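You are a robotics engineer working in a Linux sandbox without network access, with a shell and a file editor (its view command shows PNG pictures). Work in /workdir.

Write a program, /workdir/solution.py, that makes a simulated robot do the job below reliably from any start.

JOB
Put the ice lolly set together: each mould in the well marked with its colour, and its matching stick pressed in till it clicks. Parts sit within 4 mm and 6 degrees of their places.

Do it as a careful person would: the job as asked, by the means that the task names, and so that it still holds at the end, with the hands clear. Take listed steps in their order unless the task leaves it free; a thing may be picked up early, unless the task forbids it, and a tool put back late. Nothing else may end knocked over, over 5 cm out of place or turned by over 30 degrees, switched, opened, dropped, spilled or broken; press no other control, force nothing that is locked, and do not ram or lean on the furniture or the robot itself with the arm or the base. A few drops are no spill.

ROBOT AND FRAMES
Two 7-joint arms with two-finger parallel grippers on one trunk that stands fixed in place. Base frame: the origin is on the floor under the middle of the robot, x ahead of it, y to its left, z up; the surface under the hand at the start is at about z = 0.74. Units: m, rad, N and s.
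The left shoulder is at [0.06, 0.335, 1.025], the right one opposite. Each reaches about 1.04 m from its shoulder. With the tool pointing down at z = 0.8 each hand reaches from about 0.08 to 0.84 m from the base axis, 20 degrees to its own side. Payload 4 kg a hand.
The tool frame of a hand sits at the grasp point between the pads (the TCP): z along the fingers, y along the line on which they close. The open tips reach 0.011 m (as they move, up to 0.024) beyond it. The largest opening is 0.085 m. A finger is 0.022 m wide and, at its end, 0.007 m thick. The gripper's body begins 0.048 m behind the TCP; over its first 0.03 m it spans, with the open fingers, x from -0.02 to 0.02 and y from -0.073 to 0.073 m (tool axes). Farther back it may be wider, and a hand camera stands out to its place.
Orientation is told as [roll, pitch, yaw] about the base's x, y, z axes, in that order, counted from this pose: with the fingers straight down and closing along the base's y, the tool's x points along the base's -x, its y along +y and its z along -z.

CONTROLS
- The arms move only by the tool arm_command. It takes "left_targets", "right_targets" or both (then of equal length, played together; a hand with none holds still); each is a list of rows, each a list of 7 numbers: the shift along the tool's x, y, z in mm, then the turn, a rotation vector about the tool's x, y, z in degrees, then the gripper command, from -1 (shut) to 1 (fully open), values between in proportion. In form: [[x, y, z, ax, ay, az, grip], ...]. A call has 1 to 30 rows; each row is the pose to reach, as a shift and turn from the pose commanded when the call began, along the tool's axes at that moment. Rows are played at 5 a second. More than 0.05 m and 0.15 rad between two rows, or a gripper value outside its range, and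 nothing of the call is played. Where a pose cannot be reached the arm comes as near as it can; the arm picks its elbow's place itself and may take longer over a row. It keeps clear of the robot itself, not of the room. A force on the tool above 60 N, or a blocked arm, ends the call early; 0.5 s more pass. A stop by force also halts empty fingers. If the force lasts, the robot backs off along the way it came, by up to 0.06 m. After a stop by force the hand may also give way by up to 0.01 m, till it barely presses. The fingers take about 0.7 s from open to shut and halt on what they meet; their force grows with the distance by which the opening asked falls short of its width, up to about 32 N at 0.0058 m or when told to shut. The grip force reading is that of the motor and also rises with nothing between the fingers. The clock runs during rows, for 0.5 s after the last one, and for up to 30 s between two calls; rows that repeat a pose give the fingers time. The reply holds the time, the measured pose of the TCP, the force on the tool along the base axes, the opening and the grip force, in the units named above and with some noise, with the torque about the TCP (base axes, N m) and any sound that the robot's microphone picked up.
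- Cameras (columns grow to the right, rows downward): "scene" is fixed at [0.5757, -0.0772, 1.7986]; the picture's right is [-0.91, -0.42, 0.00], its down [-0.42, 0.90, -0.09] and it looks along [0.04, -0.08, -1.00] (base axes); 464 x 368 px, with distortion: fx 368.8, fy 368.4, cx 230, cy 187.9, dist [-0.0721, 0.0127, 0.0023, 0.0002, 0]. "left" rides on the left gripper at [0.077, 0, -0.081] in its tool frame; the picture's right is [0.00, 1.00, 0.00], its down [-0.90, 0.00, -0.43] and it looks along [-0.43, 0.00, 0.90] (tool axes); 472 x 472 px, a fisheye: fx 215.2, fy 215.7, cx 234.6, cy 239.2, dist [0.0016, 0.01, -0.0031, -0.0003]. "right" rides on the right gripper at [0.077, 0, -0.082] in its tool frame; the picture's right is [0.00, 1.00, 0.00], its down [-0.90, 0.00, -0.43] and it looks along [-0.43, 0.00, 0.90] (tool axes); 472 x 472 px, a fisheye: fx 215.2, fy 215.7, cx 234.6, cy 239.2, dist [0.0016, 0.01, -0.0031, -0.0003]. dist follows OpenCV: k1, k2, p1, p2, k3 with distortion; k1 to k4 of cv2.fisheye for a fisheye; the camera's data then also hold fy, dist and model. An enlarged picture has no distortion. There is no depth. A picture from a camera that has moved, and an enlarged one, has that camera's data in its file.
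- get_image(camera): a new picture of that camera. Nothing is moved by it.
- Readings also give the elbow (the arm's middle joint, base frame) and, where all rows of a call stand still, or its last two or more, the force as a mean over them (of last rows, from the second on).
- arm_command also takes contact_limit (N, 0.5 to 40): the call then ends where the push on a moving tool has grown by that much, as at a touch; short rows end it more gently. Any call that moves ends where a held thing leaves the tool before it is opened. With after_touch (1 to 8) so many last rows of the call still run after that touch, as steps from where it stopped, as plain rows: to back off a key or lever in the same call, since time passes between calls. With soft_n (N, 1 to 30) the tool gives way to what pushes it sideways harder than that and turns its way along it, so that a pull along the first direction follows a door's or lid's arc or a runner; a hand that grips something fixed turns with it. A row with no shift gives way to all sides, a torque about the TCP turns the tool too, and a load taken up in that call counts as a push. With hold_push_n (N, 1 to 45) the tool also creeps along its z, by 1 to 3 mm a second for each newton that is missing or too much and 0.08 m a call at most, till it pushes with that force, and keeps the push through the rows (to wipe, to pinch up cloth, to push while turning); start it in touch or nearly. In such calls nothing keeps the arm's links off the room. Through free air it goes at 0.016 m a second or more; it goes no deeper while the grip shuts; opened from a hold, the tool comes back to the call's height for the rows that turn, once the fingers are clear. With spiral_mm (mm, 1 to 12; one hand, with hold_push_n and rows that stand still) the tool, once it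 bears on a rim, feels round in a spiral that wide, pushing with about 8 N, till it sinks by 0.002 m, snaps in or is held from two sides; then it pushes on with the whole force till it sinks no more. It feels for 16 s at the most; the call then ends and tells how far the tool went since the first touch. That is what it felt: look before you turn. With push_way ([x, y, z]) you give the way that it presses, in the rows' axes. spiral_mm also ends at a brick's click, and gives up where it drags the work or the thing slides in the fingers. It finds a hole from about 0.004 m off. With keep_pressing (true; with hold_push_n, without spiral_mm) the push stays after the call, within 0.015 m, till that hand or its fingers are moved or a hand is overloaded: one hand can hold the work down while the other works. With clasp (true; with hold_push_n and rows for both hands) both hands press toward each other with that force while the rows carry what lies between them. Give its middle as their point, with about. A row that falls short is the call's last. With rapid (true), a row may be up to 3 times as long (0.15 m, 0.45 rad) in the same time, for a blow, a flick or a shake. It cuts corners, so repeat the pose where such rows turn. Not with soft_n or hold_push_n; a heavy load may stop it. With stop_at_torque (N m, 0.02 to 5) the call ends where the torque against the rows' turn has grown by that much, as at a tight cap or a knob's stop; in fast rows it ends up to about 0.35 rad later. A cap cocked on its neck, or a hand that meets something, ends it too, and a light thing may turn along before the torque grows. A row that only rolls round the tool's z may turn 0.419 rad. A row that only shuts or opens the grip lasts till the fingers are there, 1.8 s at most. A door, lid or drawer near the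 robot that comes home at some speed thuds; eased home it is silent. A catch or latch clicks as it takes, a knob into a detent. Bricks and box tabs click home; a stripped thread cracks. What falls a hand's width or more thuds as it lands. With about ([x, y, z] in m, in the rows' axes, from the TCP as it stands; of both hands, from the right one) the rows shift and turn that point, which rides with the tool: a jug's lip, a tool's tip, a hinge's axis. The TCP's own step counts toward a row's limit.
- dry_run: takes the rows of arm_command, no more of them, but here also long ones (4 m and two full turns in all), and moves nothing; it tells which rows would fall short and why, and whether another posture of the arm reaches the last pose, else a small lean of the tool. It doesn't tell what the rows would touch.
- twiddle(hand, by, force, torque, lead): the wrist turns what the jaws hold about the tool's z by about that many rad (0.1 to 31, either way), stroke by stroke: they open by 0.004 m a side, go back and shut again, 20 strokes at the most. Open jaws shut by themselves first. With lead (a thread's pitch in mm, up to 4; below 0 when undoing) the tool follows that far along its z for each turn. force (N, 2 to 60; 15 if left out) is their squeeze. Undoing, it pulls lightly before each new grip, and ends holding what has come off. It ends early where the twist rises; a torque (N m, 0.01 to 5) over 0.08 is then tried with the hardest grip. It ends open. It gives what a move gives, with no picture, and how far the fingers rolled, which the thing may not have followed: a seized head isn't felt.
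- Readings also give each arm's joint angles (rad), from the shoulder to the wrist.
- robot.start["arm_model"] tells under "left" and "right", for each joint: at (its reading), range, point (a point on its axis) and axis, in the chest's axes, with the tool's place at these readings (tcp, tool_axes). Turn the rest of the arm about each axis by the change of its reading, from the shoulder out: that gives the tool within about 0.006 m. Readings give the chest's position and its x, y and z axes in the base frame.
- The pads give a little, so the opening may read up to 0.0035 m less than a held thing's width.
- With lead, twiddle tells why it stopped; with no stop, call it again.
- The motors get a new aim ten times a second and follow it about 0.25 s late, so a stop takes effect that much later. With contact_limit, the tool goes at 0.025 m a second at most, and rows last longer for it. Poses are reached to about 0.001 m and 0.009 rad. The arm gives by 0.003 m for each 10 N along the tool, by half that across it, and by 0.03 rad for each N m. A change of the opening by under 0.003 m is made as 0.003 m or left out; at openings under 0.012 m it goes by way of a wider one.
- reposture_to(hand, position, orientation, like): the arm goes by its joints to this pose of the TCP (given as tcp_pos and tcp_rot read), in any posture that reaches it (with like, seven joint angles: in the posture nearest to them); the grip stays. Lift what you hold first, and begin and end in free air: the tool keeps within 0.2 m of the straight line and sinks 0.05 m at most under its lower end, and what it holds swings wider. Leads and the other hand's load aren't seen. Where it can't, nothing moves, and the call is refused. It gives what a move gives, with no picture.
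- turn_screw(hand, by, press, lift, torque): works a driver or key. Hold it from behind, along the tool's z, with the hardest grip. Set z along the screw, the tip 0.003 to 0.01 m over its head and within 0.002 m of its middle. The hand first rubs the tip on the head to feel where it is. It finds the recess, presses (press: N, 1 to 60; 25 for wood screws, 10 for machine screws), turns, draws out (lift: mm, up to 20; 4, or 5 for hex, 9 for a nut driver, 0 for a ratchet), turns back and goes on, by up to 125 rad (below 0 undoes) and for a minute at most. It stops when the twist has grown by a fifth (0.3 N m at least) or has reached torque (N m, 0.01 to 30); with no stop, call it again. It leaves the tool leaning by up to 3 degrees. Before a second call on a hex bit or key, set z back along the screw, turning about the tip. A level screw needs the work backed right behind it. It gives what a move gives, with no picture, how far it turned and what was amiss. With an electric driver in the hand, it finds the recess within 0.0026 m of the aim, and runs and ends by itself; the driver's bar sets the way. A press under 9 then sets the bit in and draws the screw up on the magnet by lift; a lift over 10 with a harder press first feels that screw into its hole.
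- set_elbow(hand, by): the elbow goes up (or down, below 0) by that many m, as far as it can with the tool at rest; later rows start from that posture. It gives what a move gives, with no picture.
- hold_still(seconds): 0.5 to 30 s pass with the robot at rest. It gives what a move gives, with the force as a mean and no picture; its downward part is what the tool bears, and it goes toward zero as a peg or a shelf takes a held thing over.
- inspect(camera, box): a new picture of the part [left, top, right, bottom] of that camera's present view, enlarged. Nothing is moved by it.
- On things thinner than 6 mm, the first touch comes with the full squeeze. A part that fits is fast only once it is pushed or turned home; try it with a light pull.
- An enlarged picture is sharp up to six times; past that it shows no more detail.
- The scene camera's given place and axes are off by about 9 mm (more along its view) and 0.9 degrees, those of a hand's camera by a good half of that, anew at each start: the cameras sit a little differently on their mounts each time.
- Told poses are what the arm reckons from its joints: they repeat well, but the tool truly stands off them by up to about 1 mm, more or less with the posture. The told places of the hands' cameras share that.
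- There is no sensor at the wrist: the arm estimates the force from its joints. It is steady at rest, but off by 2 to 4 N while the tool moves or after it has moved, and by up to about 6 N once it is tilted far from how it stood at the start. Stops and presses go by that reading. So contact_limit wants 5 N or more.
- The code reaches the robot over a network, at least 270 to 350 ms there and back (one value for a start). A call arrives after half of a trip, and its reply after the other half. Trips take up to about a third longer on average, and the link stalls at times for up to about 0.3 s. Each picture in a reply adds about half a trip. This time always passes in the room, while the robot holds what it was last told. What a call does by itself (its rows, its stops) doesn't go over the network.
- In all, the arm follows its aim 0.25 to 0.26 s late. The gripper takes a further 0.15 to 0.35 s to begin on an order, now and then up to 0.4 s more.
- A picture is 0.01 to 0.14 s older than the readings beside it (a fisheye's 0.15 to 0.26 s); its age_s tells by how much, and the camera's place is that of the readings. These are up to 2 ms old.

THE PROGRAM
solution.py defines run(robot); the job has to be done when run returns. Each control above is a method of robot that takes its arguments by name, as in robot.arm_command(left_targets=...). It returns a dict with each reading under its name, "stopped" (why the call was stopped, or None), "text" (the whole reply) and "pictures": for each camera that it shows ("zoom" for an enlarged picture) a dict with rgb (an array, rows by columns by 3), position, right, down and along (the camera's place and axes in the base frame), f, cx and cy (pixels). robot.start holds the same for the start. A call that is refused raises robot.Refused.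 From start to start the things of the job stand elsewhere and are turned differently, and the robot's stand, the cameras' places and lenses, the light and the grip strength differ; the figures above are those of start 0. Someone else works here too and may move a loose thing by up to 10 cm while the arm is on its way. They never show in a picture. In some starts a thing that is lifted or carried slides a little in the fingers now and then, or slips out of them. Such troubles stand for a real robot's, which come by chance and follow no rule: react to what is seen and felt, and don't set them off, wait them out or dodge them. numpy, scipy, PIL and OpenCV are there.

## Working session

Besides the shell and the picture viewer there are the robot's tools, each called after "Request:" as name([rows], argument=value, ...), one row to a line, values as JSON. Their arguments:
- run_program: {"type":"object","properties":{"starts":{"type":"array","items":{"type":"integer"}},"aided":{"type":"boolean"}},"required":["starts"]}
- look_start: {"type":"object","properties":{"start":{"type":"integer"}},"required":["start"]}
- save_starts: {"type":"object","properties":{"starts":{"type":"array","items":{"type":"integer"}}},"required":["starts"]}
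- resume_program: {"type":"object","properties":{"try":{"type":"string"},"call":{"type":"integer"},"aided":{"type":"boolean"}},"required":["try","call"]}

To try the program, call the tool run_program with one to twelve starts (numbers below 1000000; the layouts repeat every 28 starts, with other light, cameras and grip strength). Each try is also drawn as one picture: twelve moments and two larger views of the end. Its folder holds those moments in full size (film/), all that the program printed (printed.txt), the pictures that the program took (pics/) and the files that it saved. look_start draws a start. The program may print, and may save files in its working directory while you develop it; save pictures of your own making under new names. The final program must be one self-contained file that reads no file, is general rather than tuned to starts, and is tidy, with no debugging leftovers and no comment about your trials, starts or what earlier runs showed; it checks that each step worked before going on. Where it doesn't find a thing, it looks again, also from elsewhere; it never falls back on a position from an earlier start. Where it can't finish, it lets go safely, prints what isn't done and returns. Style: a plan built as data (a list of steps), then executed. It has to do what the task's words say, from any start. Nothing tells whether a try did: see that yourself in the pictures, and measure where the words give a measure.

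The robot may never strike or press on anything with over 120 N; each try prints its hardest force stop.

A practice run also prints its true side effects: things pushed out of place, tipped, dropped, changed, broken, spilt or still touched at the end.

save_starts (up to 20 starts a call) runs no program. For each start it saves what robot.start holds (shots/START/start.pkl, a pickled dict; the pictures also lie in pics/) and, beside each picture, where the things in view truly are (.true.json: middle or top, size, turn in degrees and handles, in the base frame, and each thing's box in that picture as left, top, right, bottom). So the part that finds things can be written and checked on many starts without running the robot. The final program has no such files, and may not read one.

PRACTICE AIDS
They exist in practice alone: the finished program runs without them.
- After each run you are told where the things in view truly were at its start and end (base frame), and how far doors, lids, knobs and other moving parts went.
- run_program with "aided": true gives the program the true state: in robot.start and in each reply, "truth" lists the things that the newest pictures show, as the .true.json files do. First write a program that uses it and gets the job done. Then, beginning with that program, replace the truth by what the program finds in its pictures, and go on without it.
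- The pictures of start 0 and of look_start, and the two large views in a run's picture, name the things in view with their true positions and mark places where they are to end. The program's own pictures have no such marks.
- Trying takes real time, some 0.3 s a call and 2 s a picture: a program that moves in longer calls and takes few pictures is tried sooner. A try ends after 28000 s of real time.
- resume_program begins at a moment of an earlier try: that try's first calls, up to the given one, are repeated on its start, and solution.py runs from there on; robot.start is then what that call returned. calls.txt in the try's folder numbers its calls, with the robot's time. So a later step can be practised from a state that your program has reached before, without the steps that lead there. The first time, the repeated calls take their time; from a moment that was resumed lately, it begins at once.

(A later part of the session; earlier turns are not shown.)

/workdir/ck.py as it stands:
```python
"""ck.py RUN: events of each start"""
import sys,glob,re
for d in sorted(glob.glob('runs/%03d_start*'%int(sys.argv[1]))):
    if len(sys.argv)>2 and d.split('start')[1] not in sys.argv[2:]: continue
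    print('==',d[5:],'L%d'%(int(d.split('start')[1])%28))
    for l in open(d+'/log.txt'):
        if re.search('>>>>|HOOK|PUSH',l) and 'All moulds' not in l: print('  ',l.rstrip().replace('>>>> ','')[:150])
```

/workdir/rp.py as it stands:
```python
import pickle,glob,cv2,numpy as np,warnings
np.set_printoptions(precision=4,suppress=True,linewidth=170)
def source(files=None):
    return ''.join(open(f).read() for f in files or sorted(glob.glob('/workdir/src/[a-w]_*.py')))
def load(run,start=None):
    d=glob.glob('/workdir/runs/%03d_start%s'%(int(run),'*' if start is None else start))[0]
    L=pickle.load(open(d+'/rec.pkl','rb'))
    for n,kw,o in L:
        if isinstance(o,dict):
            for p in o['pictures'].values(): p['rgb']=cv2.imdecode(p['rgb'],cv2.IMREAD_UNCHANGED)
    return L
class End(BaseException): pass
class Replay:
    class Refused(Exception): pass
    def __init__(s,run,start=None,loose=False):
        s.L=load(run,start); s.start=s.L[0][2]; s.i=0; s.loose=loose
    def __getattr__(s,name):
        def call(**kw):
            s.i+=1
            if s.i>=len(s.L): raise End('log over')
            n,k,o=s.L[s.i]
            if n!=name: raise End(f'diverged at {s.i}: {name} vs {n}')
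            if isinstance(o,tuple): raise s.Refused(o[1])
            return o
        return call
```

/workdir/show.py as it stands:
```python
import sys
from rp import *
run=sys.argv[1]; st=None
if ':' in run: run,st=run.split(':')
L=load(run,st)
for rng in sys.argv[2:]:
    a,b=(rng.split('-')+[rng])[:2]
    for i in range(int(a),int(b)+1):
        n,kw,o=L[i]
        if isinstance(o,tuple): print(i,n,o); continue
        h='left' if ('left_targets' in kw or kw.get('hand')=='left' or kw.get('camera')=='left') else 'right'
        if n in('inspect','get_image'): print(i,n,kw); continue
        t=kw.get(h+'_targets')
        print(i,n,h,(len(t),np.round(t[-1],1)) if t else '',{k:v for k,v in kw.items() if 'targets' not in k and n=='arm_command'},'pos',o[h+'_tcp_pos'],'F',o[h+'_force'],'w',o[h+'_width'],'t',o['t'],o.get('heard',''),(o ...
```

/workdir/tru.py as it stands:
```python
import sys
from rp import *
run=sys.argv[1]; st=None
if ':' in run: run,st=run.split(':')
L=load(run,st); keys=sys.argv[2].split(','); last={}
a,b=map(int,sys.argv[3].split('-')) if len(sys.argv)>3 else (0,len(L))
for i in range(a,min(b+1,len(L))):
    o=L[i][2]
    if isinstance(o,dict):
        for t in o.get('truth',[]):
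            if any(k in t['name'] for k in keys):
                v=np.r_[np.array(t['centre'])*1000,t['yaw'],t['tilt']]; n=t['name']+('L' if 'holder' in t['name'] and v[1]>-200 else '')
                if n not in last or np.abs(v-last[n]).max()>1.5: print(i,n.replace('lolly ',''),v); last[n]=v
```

```bash
cd /workdir && python3 ck.py 21 769805 929645 339683 435980 873778 | grep -v "nowhere\|not in its well" | uniq -f1 | cut -c1-135; python3 tru.py 21:769805 "green lolly stick" | tail -3;  python3 tru.py 21:929645 "purple lolly stick" | tail -3; python3 tru.py 21:339683 "blue lolly mould,stand,leaflet" | tail -22
```

```text
== 021_start339683 L15
   [128] HOOK drop purple mould [ 0.7358 -0.246   0.9462]
   [130] seat mould purple: the purple mould slipped out of the fingers
   [191] PUSH purple mould right [ 0.74394774 -0.21260794  0.74984097] [ 0.79403919 -0.19918598  0.77060005] [ 0.73608364 -0.21471512  
   [291] HOOK drop blue mould [ 0.744  -0.0935  0.9443]
   [293] seat mould blue: the blue mould slipped out of the fingers
   [304] seat mould blue: there is no way to bring the blue mould to its place
   [322] HOOK drop green mould [ 0.6524 -0.0383  0.9525]
   [324] seat mould green: the green mould slipped out of the fingers
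   [416] HOOK drop yellow mould [0.8537 0.0489 0.9428]
   [418] seat mould yellow: the yellow mould slipped out of the fingers
   [447] HOOK drop orange mould [ 0.8263 -0.0322  0.9412]
   [449] seat mould orange: the orange mould slipped out of the fingers
   [478] HOOK drop orange mould [ 0.842  -0.027   0.9393]
   [480] seat mould orange: the orange mould slipped out of the fingers
   [516] HOOK drop red mould [ 0.6009 -0.1953  0.954 ]
   [518] seat mould red: the red mould slipped out of the fingers
   [567] seat mould blue: there is no way to bring the blue mould to its place
   [730] HOOK drop green stick [ 0.4959 -0.6398  0.9155]
   [732] seat stick green: the green stick slipped out of the fingers
   [872] seat mould blue: there is no way to bring the blue mould to its place
   [968] Not in place: blue mould, blue stick.
== 021_start435980 L20
   [126] HOOK drop purple mould [ 0.5353 -0.3461  0.9485]
   [128] seat mould purple: the purple mould slipped out of the fingers
   [157] HOOK drop purple mould [0.3994 0.3324 0.977 ]
   [159] seat mould purple: the purple mould slipped out of the fingers
   [222] HOOK drop blue mould [ 0.4941 -0.123   0.9493]
   [224] seat mould blue: the blue mould slipped out of the fingers
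   [235] PUSH blue mould right [ 0.56106021 -0.13112621  0.7630647 ] [ 0.49023958 -0.12138845  0.77072941] [ 0.55023958 -0.12138845  0.
   [277] seat mould blue: there is no way to bring the blue mould to its place
   [297] HOOK drop green mould [ 0.484  -0.165   0.9424]
   [299] seat mould green: the green mould slipped out of the fingers
   [324] HOOK drop green mould [ 0.4889 -0.1971  0.9423]
   [326] seat mould green: the green mould slipped out of the fingers
   [409] HOOK drop red mould [ 0.4925 -0.097   0.956 ]
   [411] seat mould red: the red mould slipped out of the fingers
   [450] seat mould blue: there is no way to bring the blue mould to its place
   [504] HOOK drop orange stick [0.5416 0.0945 0.9102]
   [506] seat stick orange: the orange stick slipped out of the fingers
   [563] HOOK drop orange stick [0.4628 0.0545 0.9258]
   [565] seat stick orange: the orange stick slipped out of the fingers
   [657] HOOK drop red stick [ 0.4862 -0.2715  0.9731]
   [659] seat stick red: the red stick slipped out of the fingers
   [679] seat stick red: the red stick is not to be seen where it was
   [698] seat stick red: the red stick is not where it was
   [902] HOOK drop purple stick [0.6065 0.2794 0.9002]
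   [904] seat stick purple: the purple stick slipped out of the fingers
   [933] HOOK drop purple stick [ 5.709e-01 -6.000e-04  8.994e-01]
   [935] seat stick purple: the purple stick slipped out of the fingers
   [968] seat stick purple: the red mould is not where it was
   [1000] HOOK drop purple stick [0.3509 0.4985 1.0706]
   [1002] seat stick purple: the purple stick slipped out of the fingers
   [1869] seat mould blue: there is no way to bring the blue mould to its place
   [1948] Not in place: blue mould, red mould, purple stick, blue stick, red stick.
== 021_start769805 L1
   [152] HOOK drop blue mould [ 0.5822 -0.0968  0.948 ]
   [154] seat mould blue: the blue mould slipped out of the fingers
   [323] HOOK move yellow stick [-0.08145842  0.04342687]
   [341] HOOK drop red mould [0.4243 0.0305 0.9523]
   [343] seat mould red: the red mould slipped out of the fingers
   [359] seat mould red: the yellow stick is not where it was
   [418] HOOK drop red mould [0.4544 0.057  0.9198]
   [420] seat mould red: the red mould slipped out of the fingers
   [526] HOOK move blue stick [-0.03202752 -0.03461268]
   [537] seat stick blue: the blue stick is not where it was
   [635] seat stick green: the wood holder is not where it was
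   [645] HOOK drop green stick [ 0.5301 -0.6504  0.9752]
   [647] seat stick green: the green stick slipped out of the fingers
   [671] HOOK drop red stick [ 0.4643 -0.5259  0.9002]
   [673] seat stick green: the red stick slipped out of the fingers
   [684] seat stick green: there is no way to bring the green stick to its place
   [798] HOOK move red stick [-0.02412225  0.06484332]
   [814] seat stick red: the red stick is not where it was
   [926] seat stick green: there is no way to bring the green stick to its place
   [1015] Not in place: green stick.
== 021_start873778 L10
   [123] HOOK drop purple mould [ 0.5492 -0.2895  0.9484]
   [125] seat mould purple: the purple mould slipped out of the fingers
   [178] HOOK drop purple mould [ 0.4889 -0.3133  0.9133]
   [180] seat mould purple: the purple mould slipped out of the fingers
   [222] HOOK move stand [-0.01779571 -0.02166462]
   [233] seat mould blue: the stand is not where it was
   [283] HOOK move green mould [0.02588078 0.00241688]
   [288] seat mould green: the green mould is not where it was
   [343] HOOK drop yellow mould [ 0.542  -0.2415  0.944 ]
   [345] seat mould yellow: the yellow mould slipped out of the fingers
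   [361] HOOK move orange mould [-0.01102429 -0.05447991]
   [364] seat mould orange: the orange mould is not where it was
   [422] HOOK drop red mould [0.6728 0.1267 0.9581]
   [424] seat mould red: the red mould slipped out of the fingers
   [505] seat stick purple: the purple stick slipped out of the fingers
   [571] HOOK drop purple stick [ 0.5908 -0.2525  0.9687]
   [573] seat stick purple: the purple stick slipped out of the fingers
   [763] seat stick blue: the purple stick is not where it was
   [768] HOOK drop blue stick [ 0.5853 -0.2427  0.9608]
   [770] seat stick blue: the blue stick slipped out of the fingers
   [967] seat stick blue: the purple stick is not to be seen where it was
   [1241] HOOK move yellow stick [ 0.0095995  -0.05739686]
   [1745] seat mould purple: the fingers did not close on the purple mould
   [1962] Not in place: purple mould, yellow mould, purple stick, yellow stick.
== 021_start929645 L17
   [121] seat mould purple: the purple mould slipped out of the fingers
   [186] HOOK drop purple mould [ 0.4062 -0.0642  0.9552]
   [188] seat mould purple: the purple mould slipped out of the fingers
   [367] HOOK drop red mould [ 0.6729 -0.0069  0.948 ]
   [369] seat mould red: the red mould slipped out of the fingers
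   [445] HOOK move stand [0.02386994 0.0065871 ]
   [498] seat stick yellow: the stand is not where it was
   [565] HOOK move stand [0.04605961 0.07836793]
   [586] seat stick red: the stand is not where it was
   [600] HOOK drop red stick [ 0.4983 -0.0171  0.9983]
   [602] seat stick red: the red stick slipped out of the fingers
   [633] HOOK drop red stick [0.5555 0.0508 0.9252]
   [635] seat stick red: the red stick slipped out of the fingers
   [701] HOOK drop purple stick [0.6694 0.3304 0.9007]
   [703] seat stick purple: the purple stick slipped out of the fingers
   [714] PUSH purple stick left [0.68667685 0.28923411 0.76528948] [0.73270633 0.31580924 0.76838937] [0.68074481 0.28580924 0.76838937
   [798] PUSH purple stick left [0.63270108 0.27386216 0.76910337] [0.58202043 0.27318493 0.77074735] [0.63997598 0.25765579 0.77074735
   [824] PUSH purple stick left [0.67278863 0.28037698 0.76830972] [0.71832308 0.30666631 0.76838937] [0.66636156 0.27666631 0.76838937
   [842] PUSH purple stick left [0.64313633 0.26321337 0.76815677] [0.70462613 0.28715132 0.77060005] [0.64667058 0.27162218 0.77060005
   [861] seat stick purple: there is no way to bring the purple stick to its place
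   [1121] Not in place: purple stick.
645 green stick [ 531. -678.  955.  178.   89.]
646 green stick [ 552. -663.  772.  -19.  112.]
647 green stick [ 553. -669.  772.   -9.  115.]
830 purple stick [651. 262. 772. -13. 115.]
848 purple stick [633. 255. 772.  -6. 115.]
849 purple stick [633. 254. 772.  -9. 115.]
0 stand [773. -38. 760.  82.   0.]
0 blue mould [ 643. -328.  782.  144.    0.]
48 leaflet [ 974. -372.  873.  -89.    0.]
196 stand [825. -24. 760.  82.   0.]
287 blue mould [ 642. -328.  832.  144.    0.]
289 blue mould [ 642. -327.  913.  144.    0.]
290 blue mould [ 715. -208.  913.  -97.   50.]
291 blue mould [756. -78. 903.  17.  36.]
292 blue mould [ 832. -177.  778.   17.  113.]
293 blue mould [ 835. -189.  771.   25.  117.]
707 stand [827. -24. 760.  82.   0.]
```

```bash
cd /workdir && cat > pics.py <<'E'
"""pics.py COLS SZ RUN:START:a-b ... -> v/a.png"""
import sys
from rp import *
cols,sz=int(sys.argv[1]),int(sys.argv[2]); ims=[]
for spec in sys.argv[3:]:
    run,st,rs=spec.split(':'); L=pickle.load(open('runs/%03d_start%s/rec.pkl'%(int(run),st),'rb'))
    for rng in rs.split(','):
        a,b=(rng.split('-')+[rng])[:2]
        for i in range(int(a),min(int(b)+1,len(L))):
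            o=L[i][2]
            if isinstance(o,dict):
                for k,p in o['pictures'].items():
                    im=cv2.imdecode(p['rgb'],1)[...,::-1]
                    if k!='zoom': im=im[70:400,70:400]
                    s=sz/max(im.shape[:2]); im=cv2.resize(im,None,fx=s,fy=s,interpolation=cv2.INTER_AREA)
                    t=np.zeros((sz,sz,3),np.uint8); t[:im.shape[0],:im.shape[1]]=im
                    cv2.putText(t,'%s:%d'%(st[:3],i),(3,16),0,0.55,(0,255,255),2); ims.append(t)
while len(ims)%cols: ims.append(np.zeros((sz,sz,3),np.uint8))
cv2.imwrite('v/a.png',np.vstack([np.hstack(ims[i:i+cols]) for i in range(0,len(ims),cols)]))
E
python3 pics.py 6 300 21:769805:648-660 21:929645:850-861 21:339683:294-304 21:435980:225-234,243-277
```

```text
(no output)
```

View /workdir/v/a.png

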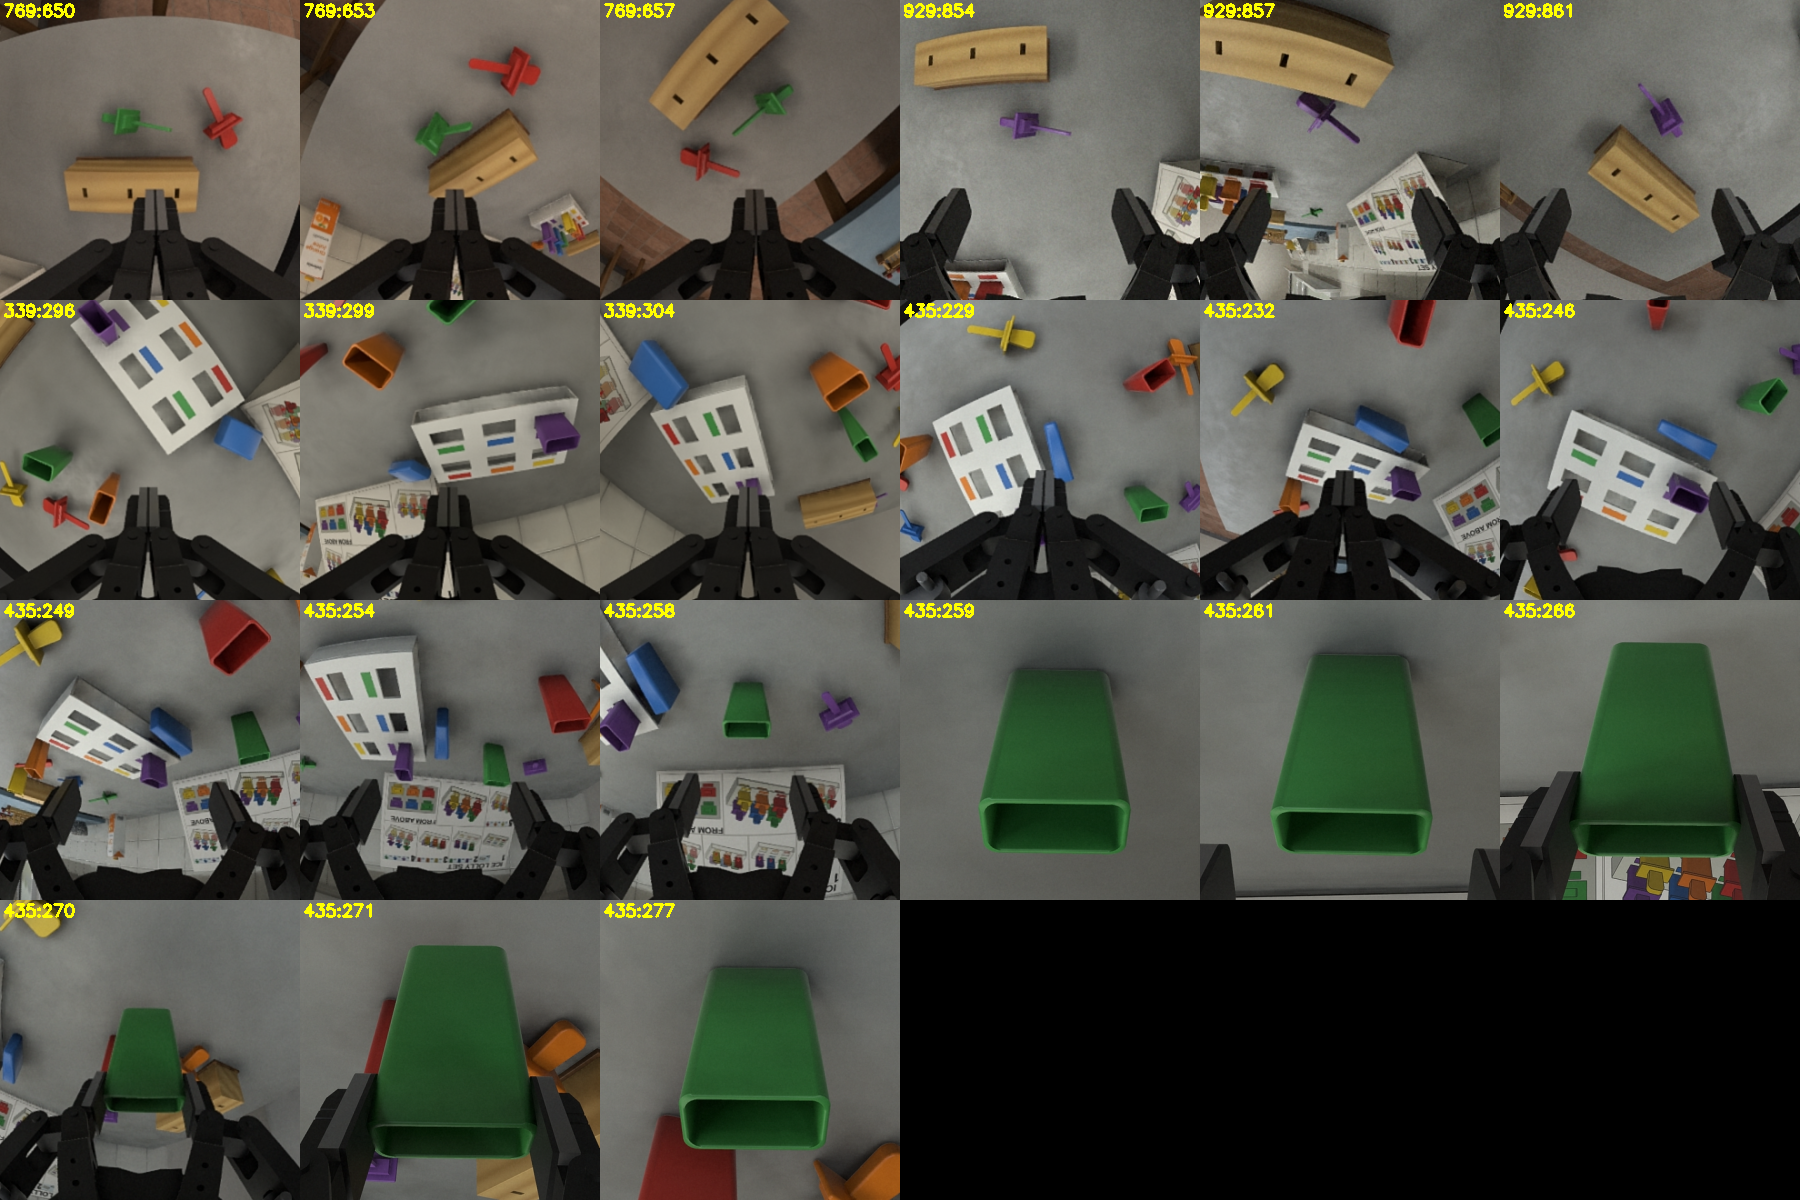

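```bash
cd /workdir && python3 show.py 21:339683 186-200 | cut -c1-200; grep "^\[1[3-9][0-9]\]" runs/021_start339683/log.txt | cut -c1-150; python3 tru.py 21:339683 "purple lolly mould,stand" 125-205;  python3 pics.py 6 300 21:339683:132-205
```

```text
186 arm_command right (8, array([ 4.1,  0.1, 10.1, -0.4,  0.1, -0.2, -1. ])) {'contact_limit': 6} pos [0.711, -0.5512, 0.8287] F [-0.2, -0.9, 4.3] w 0.0495 t 494.6  
187 arm_command right (2, array([-1.4,  0.6, -2.9, -0.2,  0.1, -0. , -1. ])) {} pos [0.711, -0.5513, 0.8288] F [0.3, -1.6, 0.6] w 0.0495 t 495.8  
188 arm_command right (1, array([0. , 0. , 0. , 0. , 0. , 0. , 0.4])) {} pos [0.711, -0.5512, 0.8287] F [0.1, -1.4, 0.1] w 0.0605 t 497.3  
189 arm_command right (6, array([ -0. ,  -0. , -45. ,   0. ,   0. ,   0. ,   0.4])) {} pos [0.7107, -0.5319, 0.8692] F [0.2, -1.0, 0.0] w 0.0605 t 499.4  
190 arm_command right (5, array([-13.1,   0.2, -57.4,   0. ,   0. ,   0. ,   0.4])) {} pos [0.7098, -0.5201, 0.9269] F [1.3, -2.0, -1.0] w 0.0605 t 501.2  
191 inspect {'camera': 'right', 'box': [182, 153, 282, 253]}
192 arm_command right (1, array([ 0.,  0.,  0.,  0.,  0.,  0., -1.])) {} pos [0.7097, -0.5202, 0.9267] F [1.3, -1.7, -1.1] w 0.0 t 504.0  
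193 arm_command right (19, array([ 277.5,   85.6, -164.2,    5.4,   35.3,   76.5,   -1. ])) {} pos [0.7937, -0.1991, 0.9609] F [1.5, -0.3, -0.5] w 0.0 t 508.7  
194 arm_command right (6, array([-23.6,   0. ,  76.8,   0.1,  -0.1,   0.1,  -1. ])) {} pos [0.7943, -0.1998, 0.8802] F [0.2, 0.0, -0.1] w 0.0 t 510.7  
195 get_image {'camera': 'right'}
196 arm_command right (7, array([-32.7,  -0.9, 104.6,   0.1,  -0.1,   0.1,  -1. ])) {'contact_limit': 7} pos [0.7937, -0.1988, 0.7706] F [1.5, -0.5, 1.4] w 0.0 t 517.0  
197 arm_command right (5, array([-57.1,   0.4, -17.8,   0.1,  -0.1,   0.1,  -1. ])) {'contact_limit': 7} pos [0.7357, -0.214, 0.7712] F [2.3, -0.6, 1.1] w 0.0 t 520.6  
198 arm_command right (7, array([  42.1,   -0.5, -102.1,    0. ,    0. ,    0. ,   -1. ])) {} pos [0.7461, -0.2118, 0.881] F [0.6, 0.0, 0.8] w 0.0 t 522.9  
199 arm_command right (1, array([0., 0., 0., 0., 0., 0., 1.])) {} pos [0.746, -0.2118, 0.8809] F [0.7, -0.1, 0.9] w 0.0853 t 524.9  
200 arm_command right (4, array([ 12.2,   0.1, -39.4,   0.1,   0.1,   0. ,   1. ])) {} pos [0.7461, -0.2116, 0.9223] F [0.4, -1.6, 0.6] w 0.0853 t 526.6  
[130] >>>> seat mould purple: the purple mould slipped out of the fingers
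[142] stand seen 1.13 agree 0.92 bare 0.01 d [ 2.9  3.2 -1.9] r [ 0.  -0.  -0.4] 3
[142] MOVE red stick False right 28/106 table [ 0.53 -0.08] 51.2078 414.6000
[147] measure red stick seen 0.31 agree 0.94 bare 0.00 d [-0.4  0.3  0.5] r [ 0.1 -0.5  0. ]
[149] measure red stick seen 0.26 agree 0.92 bare 0.00 d [ 0.3 -0.4 -0.5] r [-0.  -0.4  0.1]
[152] grip 0.0280 0.0280 [0.0003 0.006 ] None
[154] in hand red stick seen 0.16 agree 0.83 bare 0.00 d [0.3 0.1 0.6] r [ 0.3  0.  -0.7]
[154] MOVE red stick True right 28/106 table [ 0.53 -0.08] 51.2078 435.2000
[154] travel 1 9 [0.81954882 0.8995488  0.89962205 0.81962459]
[159] in hand red stick seen 0.15 agree 0.85 bare 0.00 d [-0.3  0.1  0.4] r [ 0.2  0.  -0.1]
[162] lower 0.2 [0.0, -1.1, 1.2] False 
[166] measure red stick seen 0.31 agree 0.98 bare 0.00 d [-0.  -0.3 -0.2] r [ 0.2 -0.  -0.2]
[166] MOVE yellow mould False right 50/-25 table [ 0.71 -0.56] 50.2103 456.4000
[172] measure yellow mould seen 0.18 agree 0.98 bare 0.00 d [ 0.4  0.4 -0. ] r [0.1 0.  0.9]
[174] measure yellow mould seen 0.22 agree 0.99 bare 0.00 d [-0.  -0.3 -0.1] r [-0.1  0.2 -0.2]
[177] grip 0.0495 0.0495 [0.0007 0.003 ] None
[179] in hand yellow mould seen 0.19 agree 0.89 bare 0.00 d [-0.   0.3 -0.8] r [-0.   0.1 -0. ]
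[179] MOVE yellow mould True right 50/-25 table [ 0.71 -0.56] 50.2103 479.8000
[179] travel 1 9 [0.87831867 0.9583184  0.95882331 0.87882349]
[183] doubt wood holder seen 0.28 agree 0.88 bare 0.00 d [-6.9 -6.6 -0.2] r [ 0.  -0.   0.9] [ 0.56699    -0.71169933  0.73729766] 0.3458
[184] in hand yellow mould seen 0.22 agree 0.91 bare 0.00 d [-0.6 -0.2  0.4] r [-0.1  0.2 -0.1]
[187] lower 0.3 [0.3, -1.6, 0.6] False 
[191] measure yellow mould seen 0.22 agree 1.00 bare 0.00 d [ 1.2  0.9 -0.1] r [-0.1 -0.1 -0.1]
[191] PUSH purple mould right [ 0.74394774 -0.21260794  0.74984097] [ 0.79403919 -0.19918598  0.77060005] [ 0.73608364 -0.21471512  0.77060005]
125 stand [773. -38. 760.  82.   0.]
125 purple mould [ 731. -512.  832.   62.    1.]
127 purple mould [ 731. -512.  912.   62.    1.]
128 purple mould [ 739. -236.  904.   72.    1.]
129 purple mould [ 749. -195.  774.  170.   50.]
130 purple mould [ 743. -215.  751.  166.   87.]
196 stand [825. -24. 760.  82.   0.]
197 purple mould [ 702. -214.  751.  176.   87.]
```

View /workdir/v/a.png

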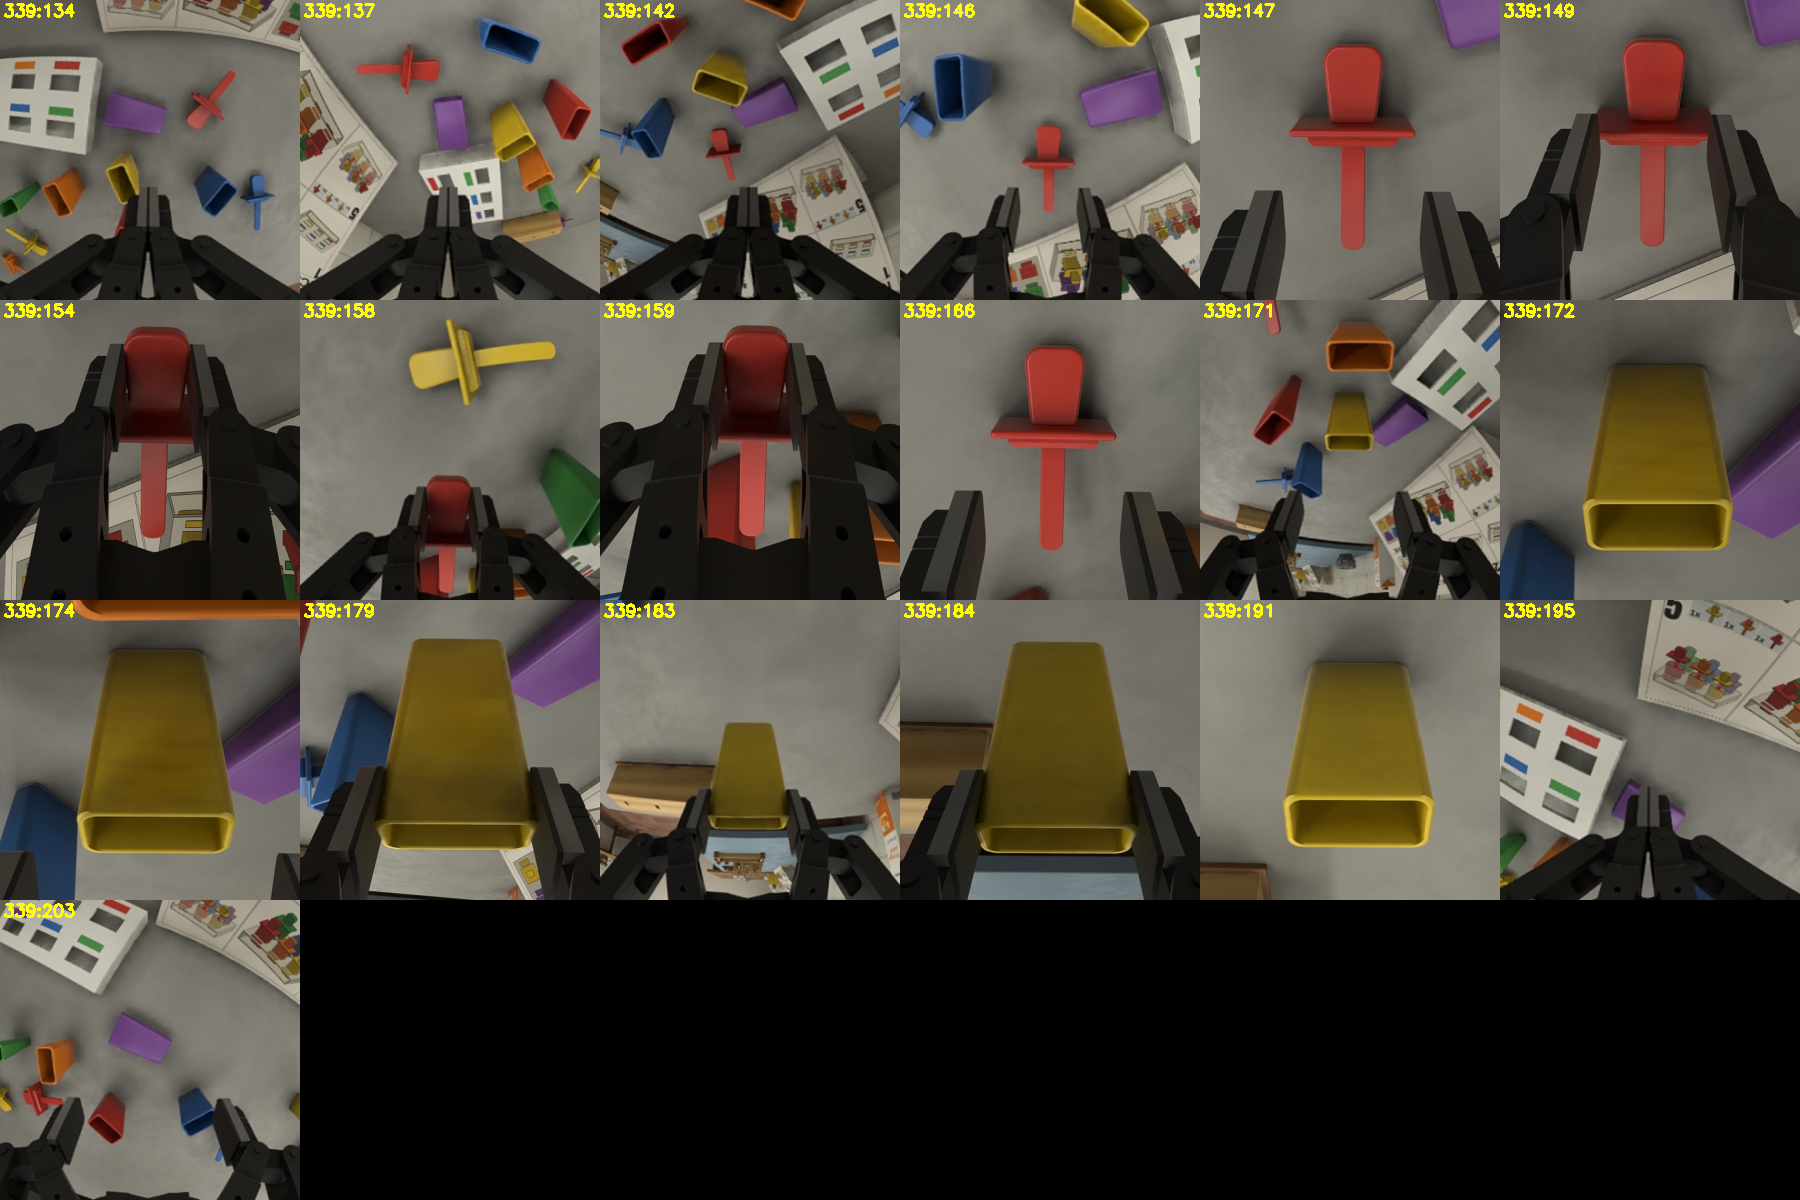

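```bash
cd /workdir && wc -l src/*.py && cat src/a_head.py src/c_shapes.py
```

```text
   108 src/a_head.py
    82 src/b_kin.py
   133 src/c_shapes.py
   197 src/d_view.py
    61 src/e_fit.py
   132 src/e_pattern.py
   118 src/e_search.py
   168 src/f_body.py
   155 src/f_scene.py
   192 src/g_pilot.py
   248 src/h_grips.py
   464 src/j_job.py
    53 src/x_dev.py
    42 src/x_rec.py
  2153 total
import itertools
from dataclasses import dataclass, replace

import cv2
import numpy as np
from scipy.linalg import block_diag
from scipy.optimize import least_squares
from scipy.spatial import ConvexHull
from scipy.spatial.transform import Rotation

HANDS = ("left", "right")
COLOURS = ("purple", "blue", "green", "yellow", "orange", "red")
X, Y, Z = np.eye(3)
TOOL_DOWN = np.diag([-1.0, 1.0, -1.0])
TABLE = 0.74
OPEN = 0.085


class Setback(Exception):
    """Something did not go as planned, at a place if that is known; after a new look it can be tried again."""

    def __init__(self, message, place=None):
        super().__init__(message)
        self.place = place


class Mishap(Setback):
    """A setback that came by chance and tells little about the plan: a part slipped, or a thing was moved."""


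class Hindered(Setback):
    """A step can't be taken as things stand; it may be once others are done."""


# ---------------------------------------------------------------- rigid motions

def turn(vector):
    return Rotation.from_rotvec(vector).as_matrix()


def turn_vector(matrix):
    return Rotation.from_matrix(matrix).as_rotvec()


def frame(position=(0, 0, 0), axes=None):
    pose = np.eye(4)
    pose[:3, 3] = position
    if axes is not None:
        pose[:3, :3] = axes
    return pose


def level(x, y, yaw, z=TABLE):
    return frame((x, y, z), turn(yaw * Z))


def nudge(vector):
    """A small motion: three shifts, then a rotation vector."""
    return frame(vector[:3], turn(vector[3:6]))


def as_vector(pose):
    return np.r_[pose[:3, 3], turn_vector(pose[:3, :3])]


def inverse(pose):
    axes = pose[:3, :3].T
    return frame(-axes @ pose[:3, 3], axes)


def carry(pose, points):
    return np.asarray(points) @ pose[:3, :3].T + pose[:3, 3]


def shifted(pose, vector):
    return frame(vector) @ pose


def gap(a, b):
    """Distance and angle between two poses."""
    cosine = (np.sum(a[:3, :3] * b[:3, :3]) - 1) / 2
    return np.linalg.norm(a[:3, 3] - b[:3, 3]), np.arccos(np.clip(cosine, -1, 1))


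def between(a, b, share):
    spin = turn(share * turn_vector(b[:3, :3] @ a[:3, :3].T))
    return frame(a[:3, 3] + share * (b[:3, 3] - a[:3, 3]), spin @ a[:3, :3])


def unit(vector):
    return vector / np.maximum(np.linalg.norm(vector, axis=-1, keepdims=True), 1e-12)


def heading(pose):
    return np.arctan2(pose[1, 0], pose[0, 0])


def wrap(angle):
    return (angle + np.pi) % (2 * np.pi) - np.pi


def many_turns(axis, angles):
    """Rotation matrices about one unit axis, for an array of angles."""
    cross = np.cross(np.eye(3), axis)
    sine, cosine = np.sin(angles)[..., None, None], np.cos(angles)[..., None, None]
    return np.eye(3) + sine * cross + (1 - cosine) * (cross @ cross)


# ---------------------------------------------------------------- shapes

def mm(*values):
    return np.array(values, float) / 1000


def box(low, high):
    """A box from two corners in mm, as (pose, half size)."""
    low, high = mm(*low), mm(*high)
    return frame((low + high) / 2), np.abs(high - low) / 2


def moved(pose, boxes):
    return [(pose @ place, half) for place, half in boxes]


def loft(*sections):
    """Corners of a convex body through rounded rectangles (z, half x, half y, radius), in mm."""
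    arc = np.linspace(0, np.pi / 2, 3)
    corners = []
    for z, a, b, r in sections:
        quarter = np.c_[a - r + r * np.cos(arc), b - r + r * np.sin(arc), np.full(3, z)]
        corners += [quarter * (i, j, 1) for i in (-1, 1) for j in (-1, 1)]
    return np.unique(np.concatenate(corners), axis=0) / 1000


def tongue(root, end, root_half, end_half, radius, half_thickness):
    """Corners of a flat plate along z with a rounded end, in mm."""
    way, arc = np.sign(end - root), np.linspace(0, np.pi / 2, 5)
    corners = []
    for inset, y in ((0, half_thickness - 0.7), (0.7, half_thickness)):
        x = np.r_[root_half - inset, end_half - radius + (radius - inset) * np.cos(arc)]
        z = np.r_[root, end - way * radius + way * (radius - inset) * np.sin(arc)]
        corners += [np.c_[i * x, np.full(6, j * y), z] for i in (-1, 1) for j in (-1, 1)]
    return np.concatenate(corners) / 1000


# A mould's frame lies in its rim and a stick's under its cap, so they coincide once it is pressed in.
# The frames of the stand, a holder and the leaflet lie on the table.
PIECES = {
    "mould": [loft((0, 24.2, 12.3, 4), (-0.8, 24.95, 13, 4.5), (-83.2, 20.5, 8.85, 4.5), (-84, 19.8, 8.2, 4))],
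    "stick": [loft((0, 28, 16, 1), (0.8, 28.8, 16.8, 1.8), (2.65, 28.8, 16.8, 1.8), (3.45, 28, 16, 1)),
              tongue(3.45, 41.4, 10.7, 13.8, 7.7, 5.65), tongue(-6, -62.1, 5.9, 5.9, 4.9, 2),
              loft((0, 22.9, 11.5, 1), (-6, 19.7, 8.4, 1))],
    "holder": [loft((4, 30, 90, 0), (64, 30, 90, 0))],
}
SHEET = frame(axes=turn(np.radians(62) * X))
SOLIDS = {
    "mould": [box((-25, -13, -40), (25, 13, 0)), box((-23, -11, -85), (23, 11, -40))],
    "stick": [box((-29, -17, 0), (29, 17, 3.5)), box((-14, -6, 3.5), (14, 6, 42)),
              box((-6, -2, -62), (6, 2, -6)), box((-22, -10, -6), (22, 10, 0))],
    "holder": [box((-34, -94, 0), (34, 94, 4)), box((-30, -90, 4), (30, 90, 64))],
    "stand": [box((-118, -68, 0), (118, 68, 40))],
    "leaflet": moved(SHEET, [box((-230, -10, -120), (230, 320, 15))]),
}
WELLS = np.array([mm(x, y, 40) for y in (36, -30) for x in (-75, 0, 75)])
LABELS = WELLS - mm(0, 25, 0)
LABEL = np.array([mm(-20, -6, 0), mm(20, -6, 0), mm(20, 6, 0), mm(-20, 6, 0)])
SEAT_HEIGHT = 0.049
GRIPPED = 0.042
PATCHES = carry(SHEET, [mm(x, y, 0) for y in (82, 44) for x in (88, 132, 176)])
HALF_TURN = frame(axes=turn(np.pi * Z))

# How a part can lie on the table, the steadiest ways first.
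RESTS = {
    "mould": [frame(mm(0, 0, 85)), frame(mm(0, 40, 13), turn(np.radians(-87.2) * X)),
              frame(mm(40, 0, 25), turn(np.radians(87) * Y)), frame(axes=turn(np.pi * X))],
    "stick": [frame(mm(0, 0, 17.3), turn(np.radians(106.1) * X)),
              frame(mm(0, 0, 16.5), turn(np.radians(76.5) * X))],
}

TABLE_TOP = box((190, -1000, 640), (1250, 700, 740))
ROOM = [box((-100, -460, 600), (180, 460, 750)), box((-130, -60, 750), (-10, 60, 1900)),
        box((0, 275, 750), (120, 395, 950)), box((0, -395, 750), (120, -275, 950)),
        box((950, -1000, 740), (1250, 700, 1600))]
# Room for whatever may stand on the table, and for whatever may lie there.
ANYTHING = box((220, -900, 740), (950, 600, 875))
ANYTHING_LOW = box((220, -900, 740), (950, 600, 810))


def tip_reach(width):
    """How far the fingertips stand beyond the TCP at an opening."""
    return np.sqrt(0.0571 ** 2 - (width / 2 - 0.0049) ** 2) - 0.0325


def finger_boxes(width, closed=None):
    """The fingers at an opening, or all that they sweep on their way to the closed one."""
    closed = width if closed is None else closed
    outer, inner, tip = 500 * width, 500 * closed, 1000 * tip_reach(closed)
    return [box((x, side * near, tip - high), (-x, side * (outer + far), tip - low))
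            for side in (1, -1)
            for x, near, far, high, low in ((11, inner, 7.5, 38, 0), (11, inner + 7, 16, 42, 10),
                                            (20, inner + 4, 31, 64, 36))]


def hand_boxes(width, closed=None):
    links = max(68, 500 * width + 34)
    return finger_boxes(width, closed) + [
        box((-23, -links, -92), (23, links, -32)), box((-43, -48, -165), (43, 48, -83)),
        box((55, -19, -125), (101, 19, -70)), box((30, -52, -183), (81, 52, -132)),
        box((-67, -25, -145), (-38, 25, -95)), box((-48, -48, -310), (48, 48, -165))]


def stacked(boxes):
    return np.array([pose for pose, _ in boxes]), np.array([half for _, half in boxes])


def box_distance(points, boxes):
    """Distances from points (any shape by 3) to each of the boxes."""
    poses, halves = stacked(boxes)
    offsets = np.einsum("bi,bij->bj", poses[:, :3, 3], poses[:, :3, :3])
    local = (points @ np.hstack(poses[:, :3, :3])).reshape(*points.shape[:-1], -1, 3) - offsets
    return np.linalg.norm(np.maximum(np.abs(local) - halves, 0), axis=-1)


def clearance(poses, boxes, obstacles, enough=0.03):
    """For each pose, the least gap between the boxes carried there and the obstacles, up to enough."""
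    places, halves = stacked(boxes)
    fixed, sizes = stacked(obstacles)
    moving = np.reshape(poses, (-1, 1, 4, 4)) @ places
    near = box_distance(moving[..., :3, 3], obstacles) < np.linalg.norm(halves, axis=1)[:, None] + enough
    i, j, k = np.nonzero(near)
    one, other = moving[i, j, :3, :3], fixed[k, :3, :3]
    rows, other_rows = one.transpose(0, 2, 1), other.transpose(0, 2, 1)
    crossed = np.cross(rows[:, :, None], other_rows[:, None] + 1e-6).reshape(-1, 9, 3)
    axes = unit(np.concatenate([rows, other_rows, crossed], axis=1))
    apart = (np.abs(axes @ (moving[i, j, :3, 3:] - fixed[k, :3, 3:]))
             - np.abs(axes @ one) @ halves[j, :, None] - np.abs(axes @ other) @ sizes[k, :, None])
    gaps = np.full(len(moving), float(enough))
    np.minimum.at(gaps, i, apart.max(axis=(1, 2)))
    return gaps.reshape(np.shape(poses)[:-2])
```

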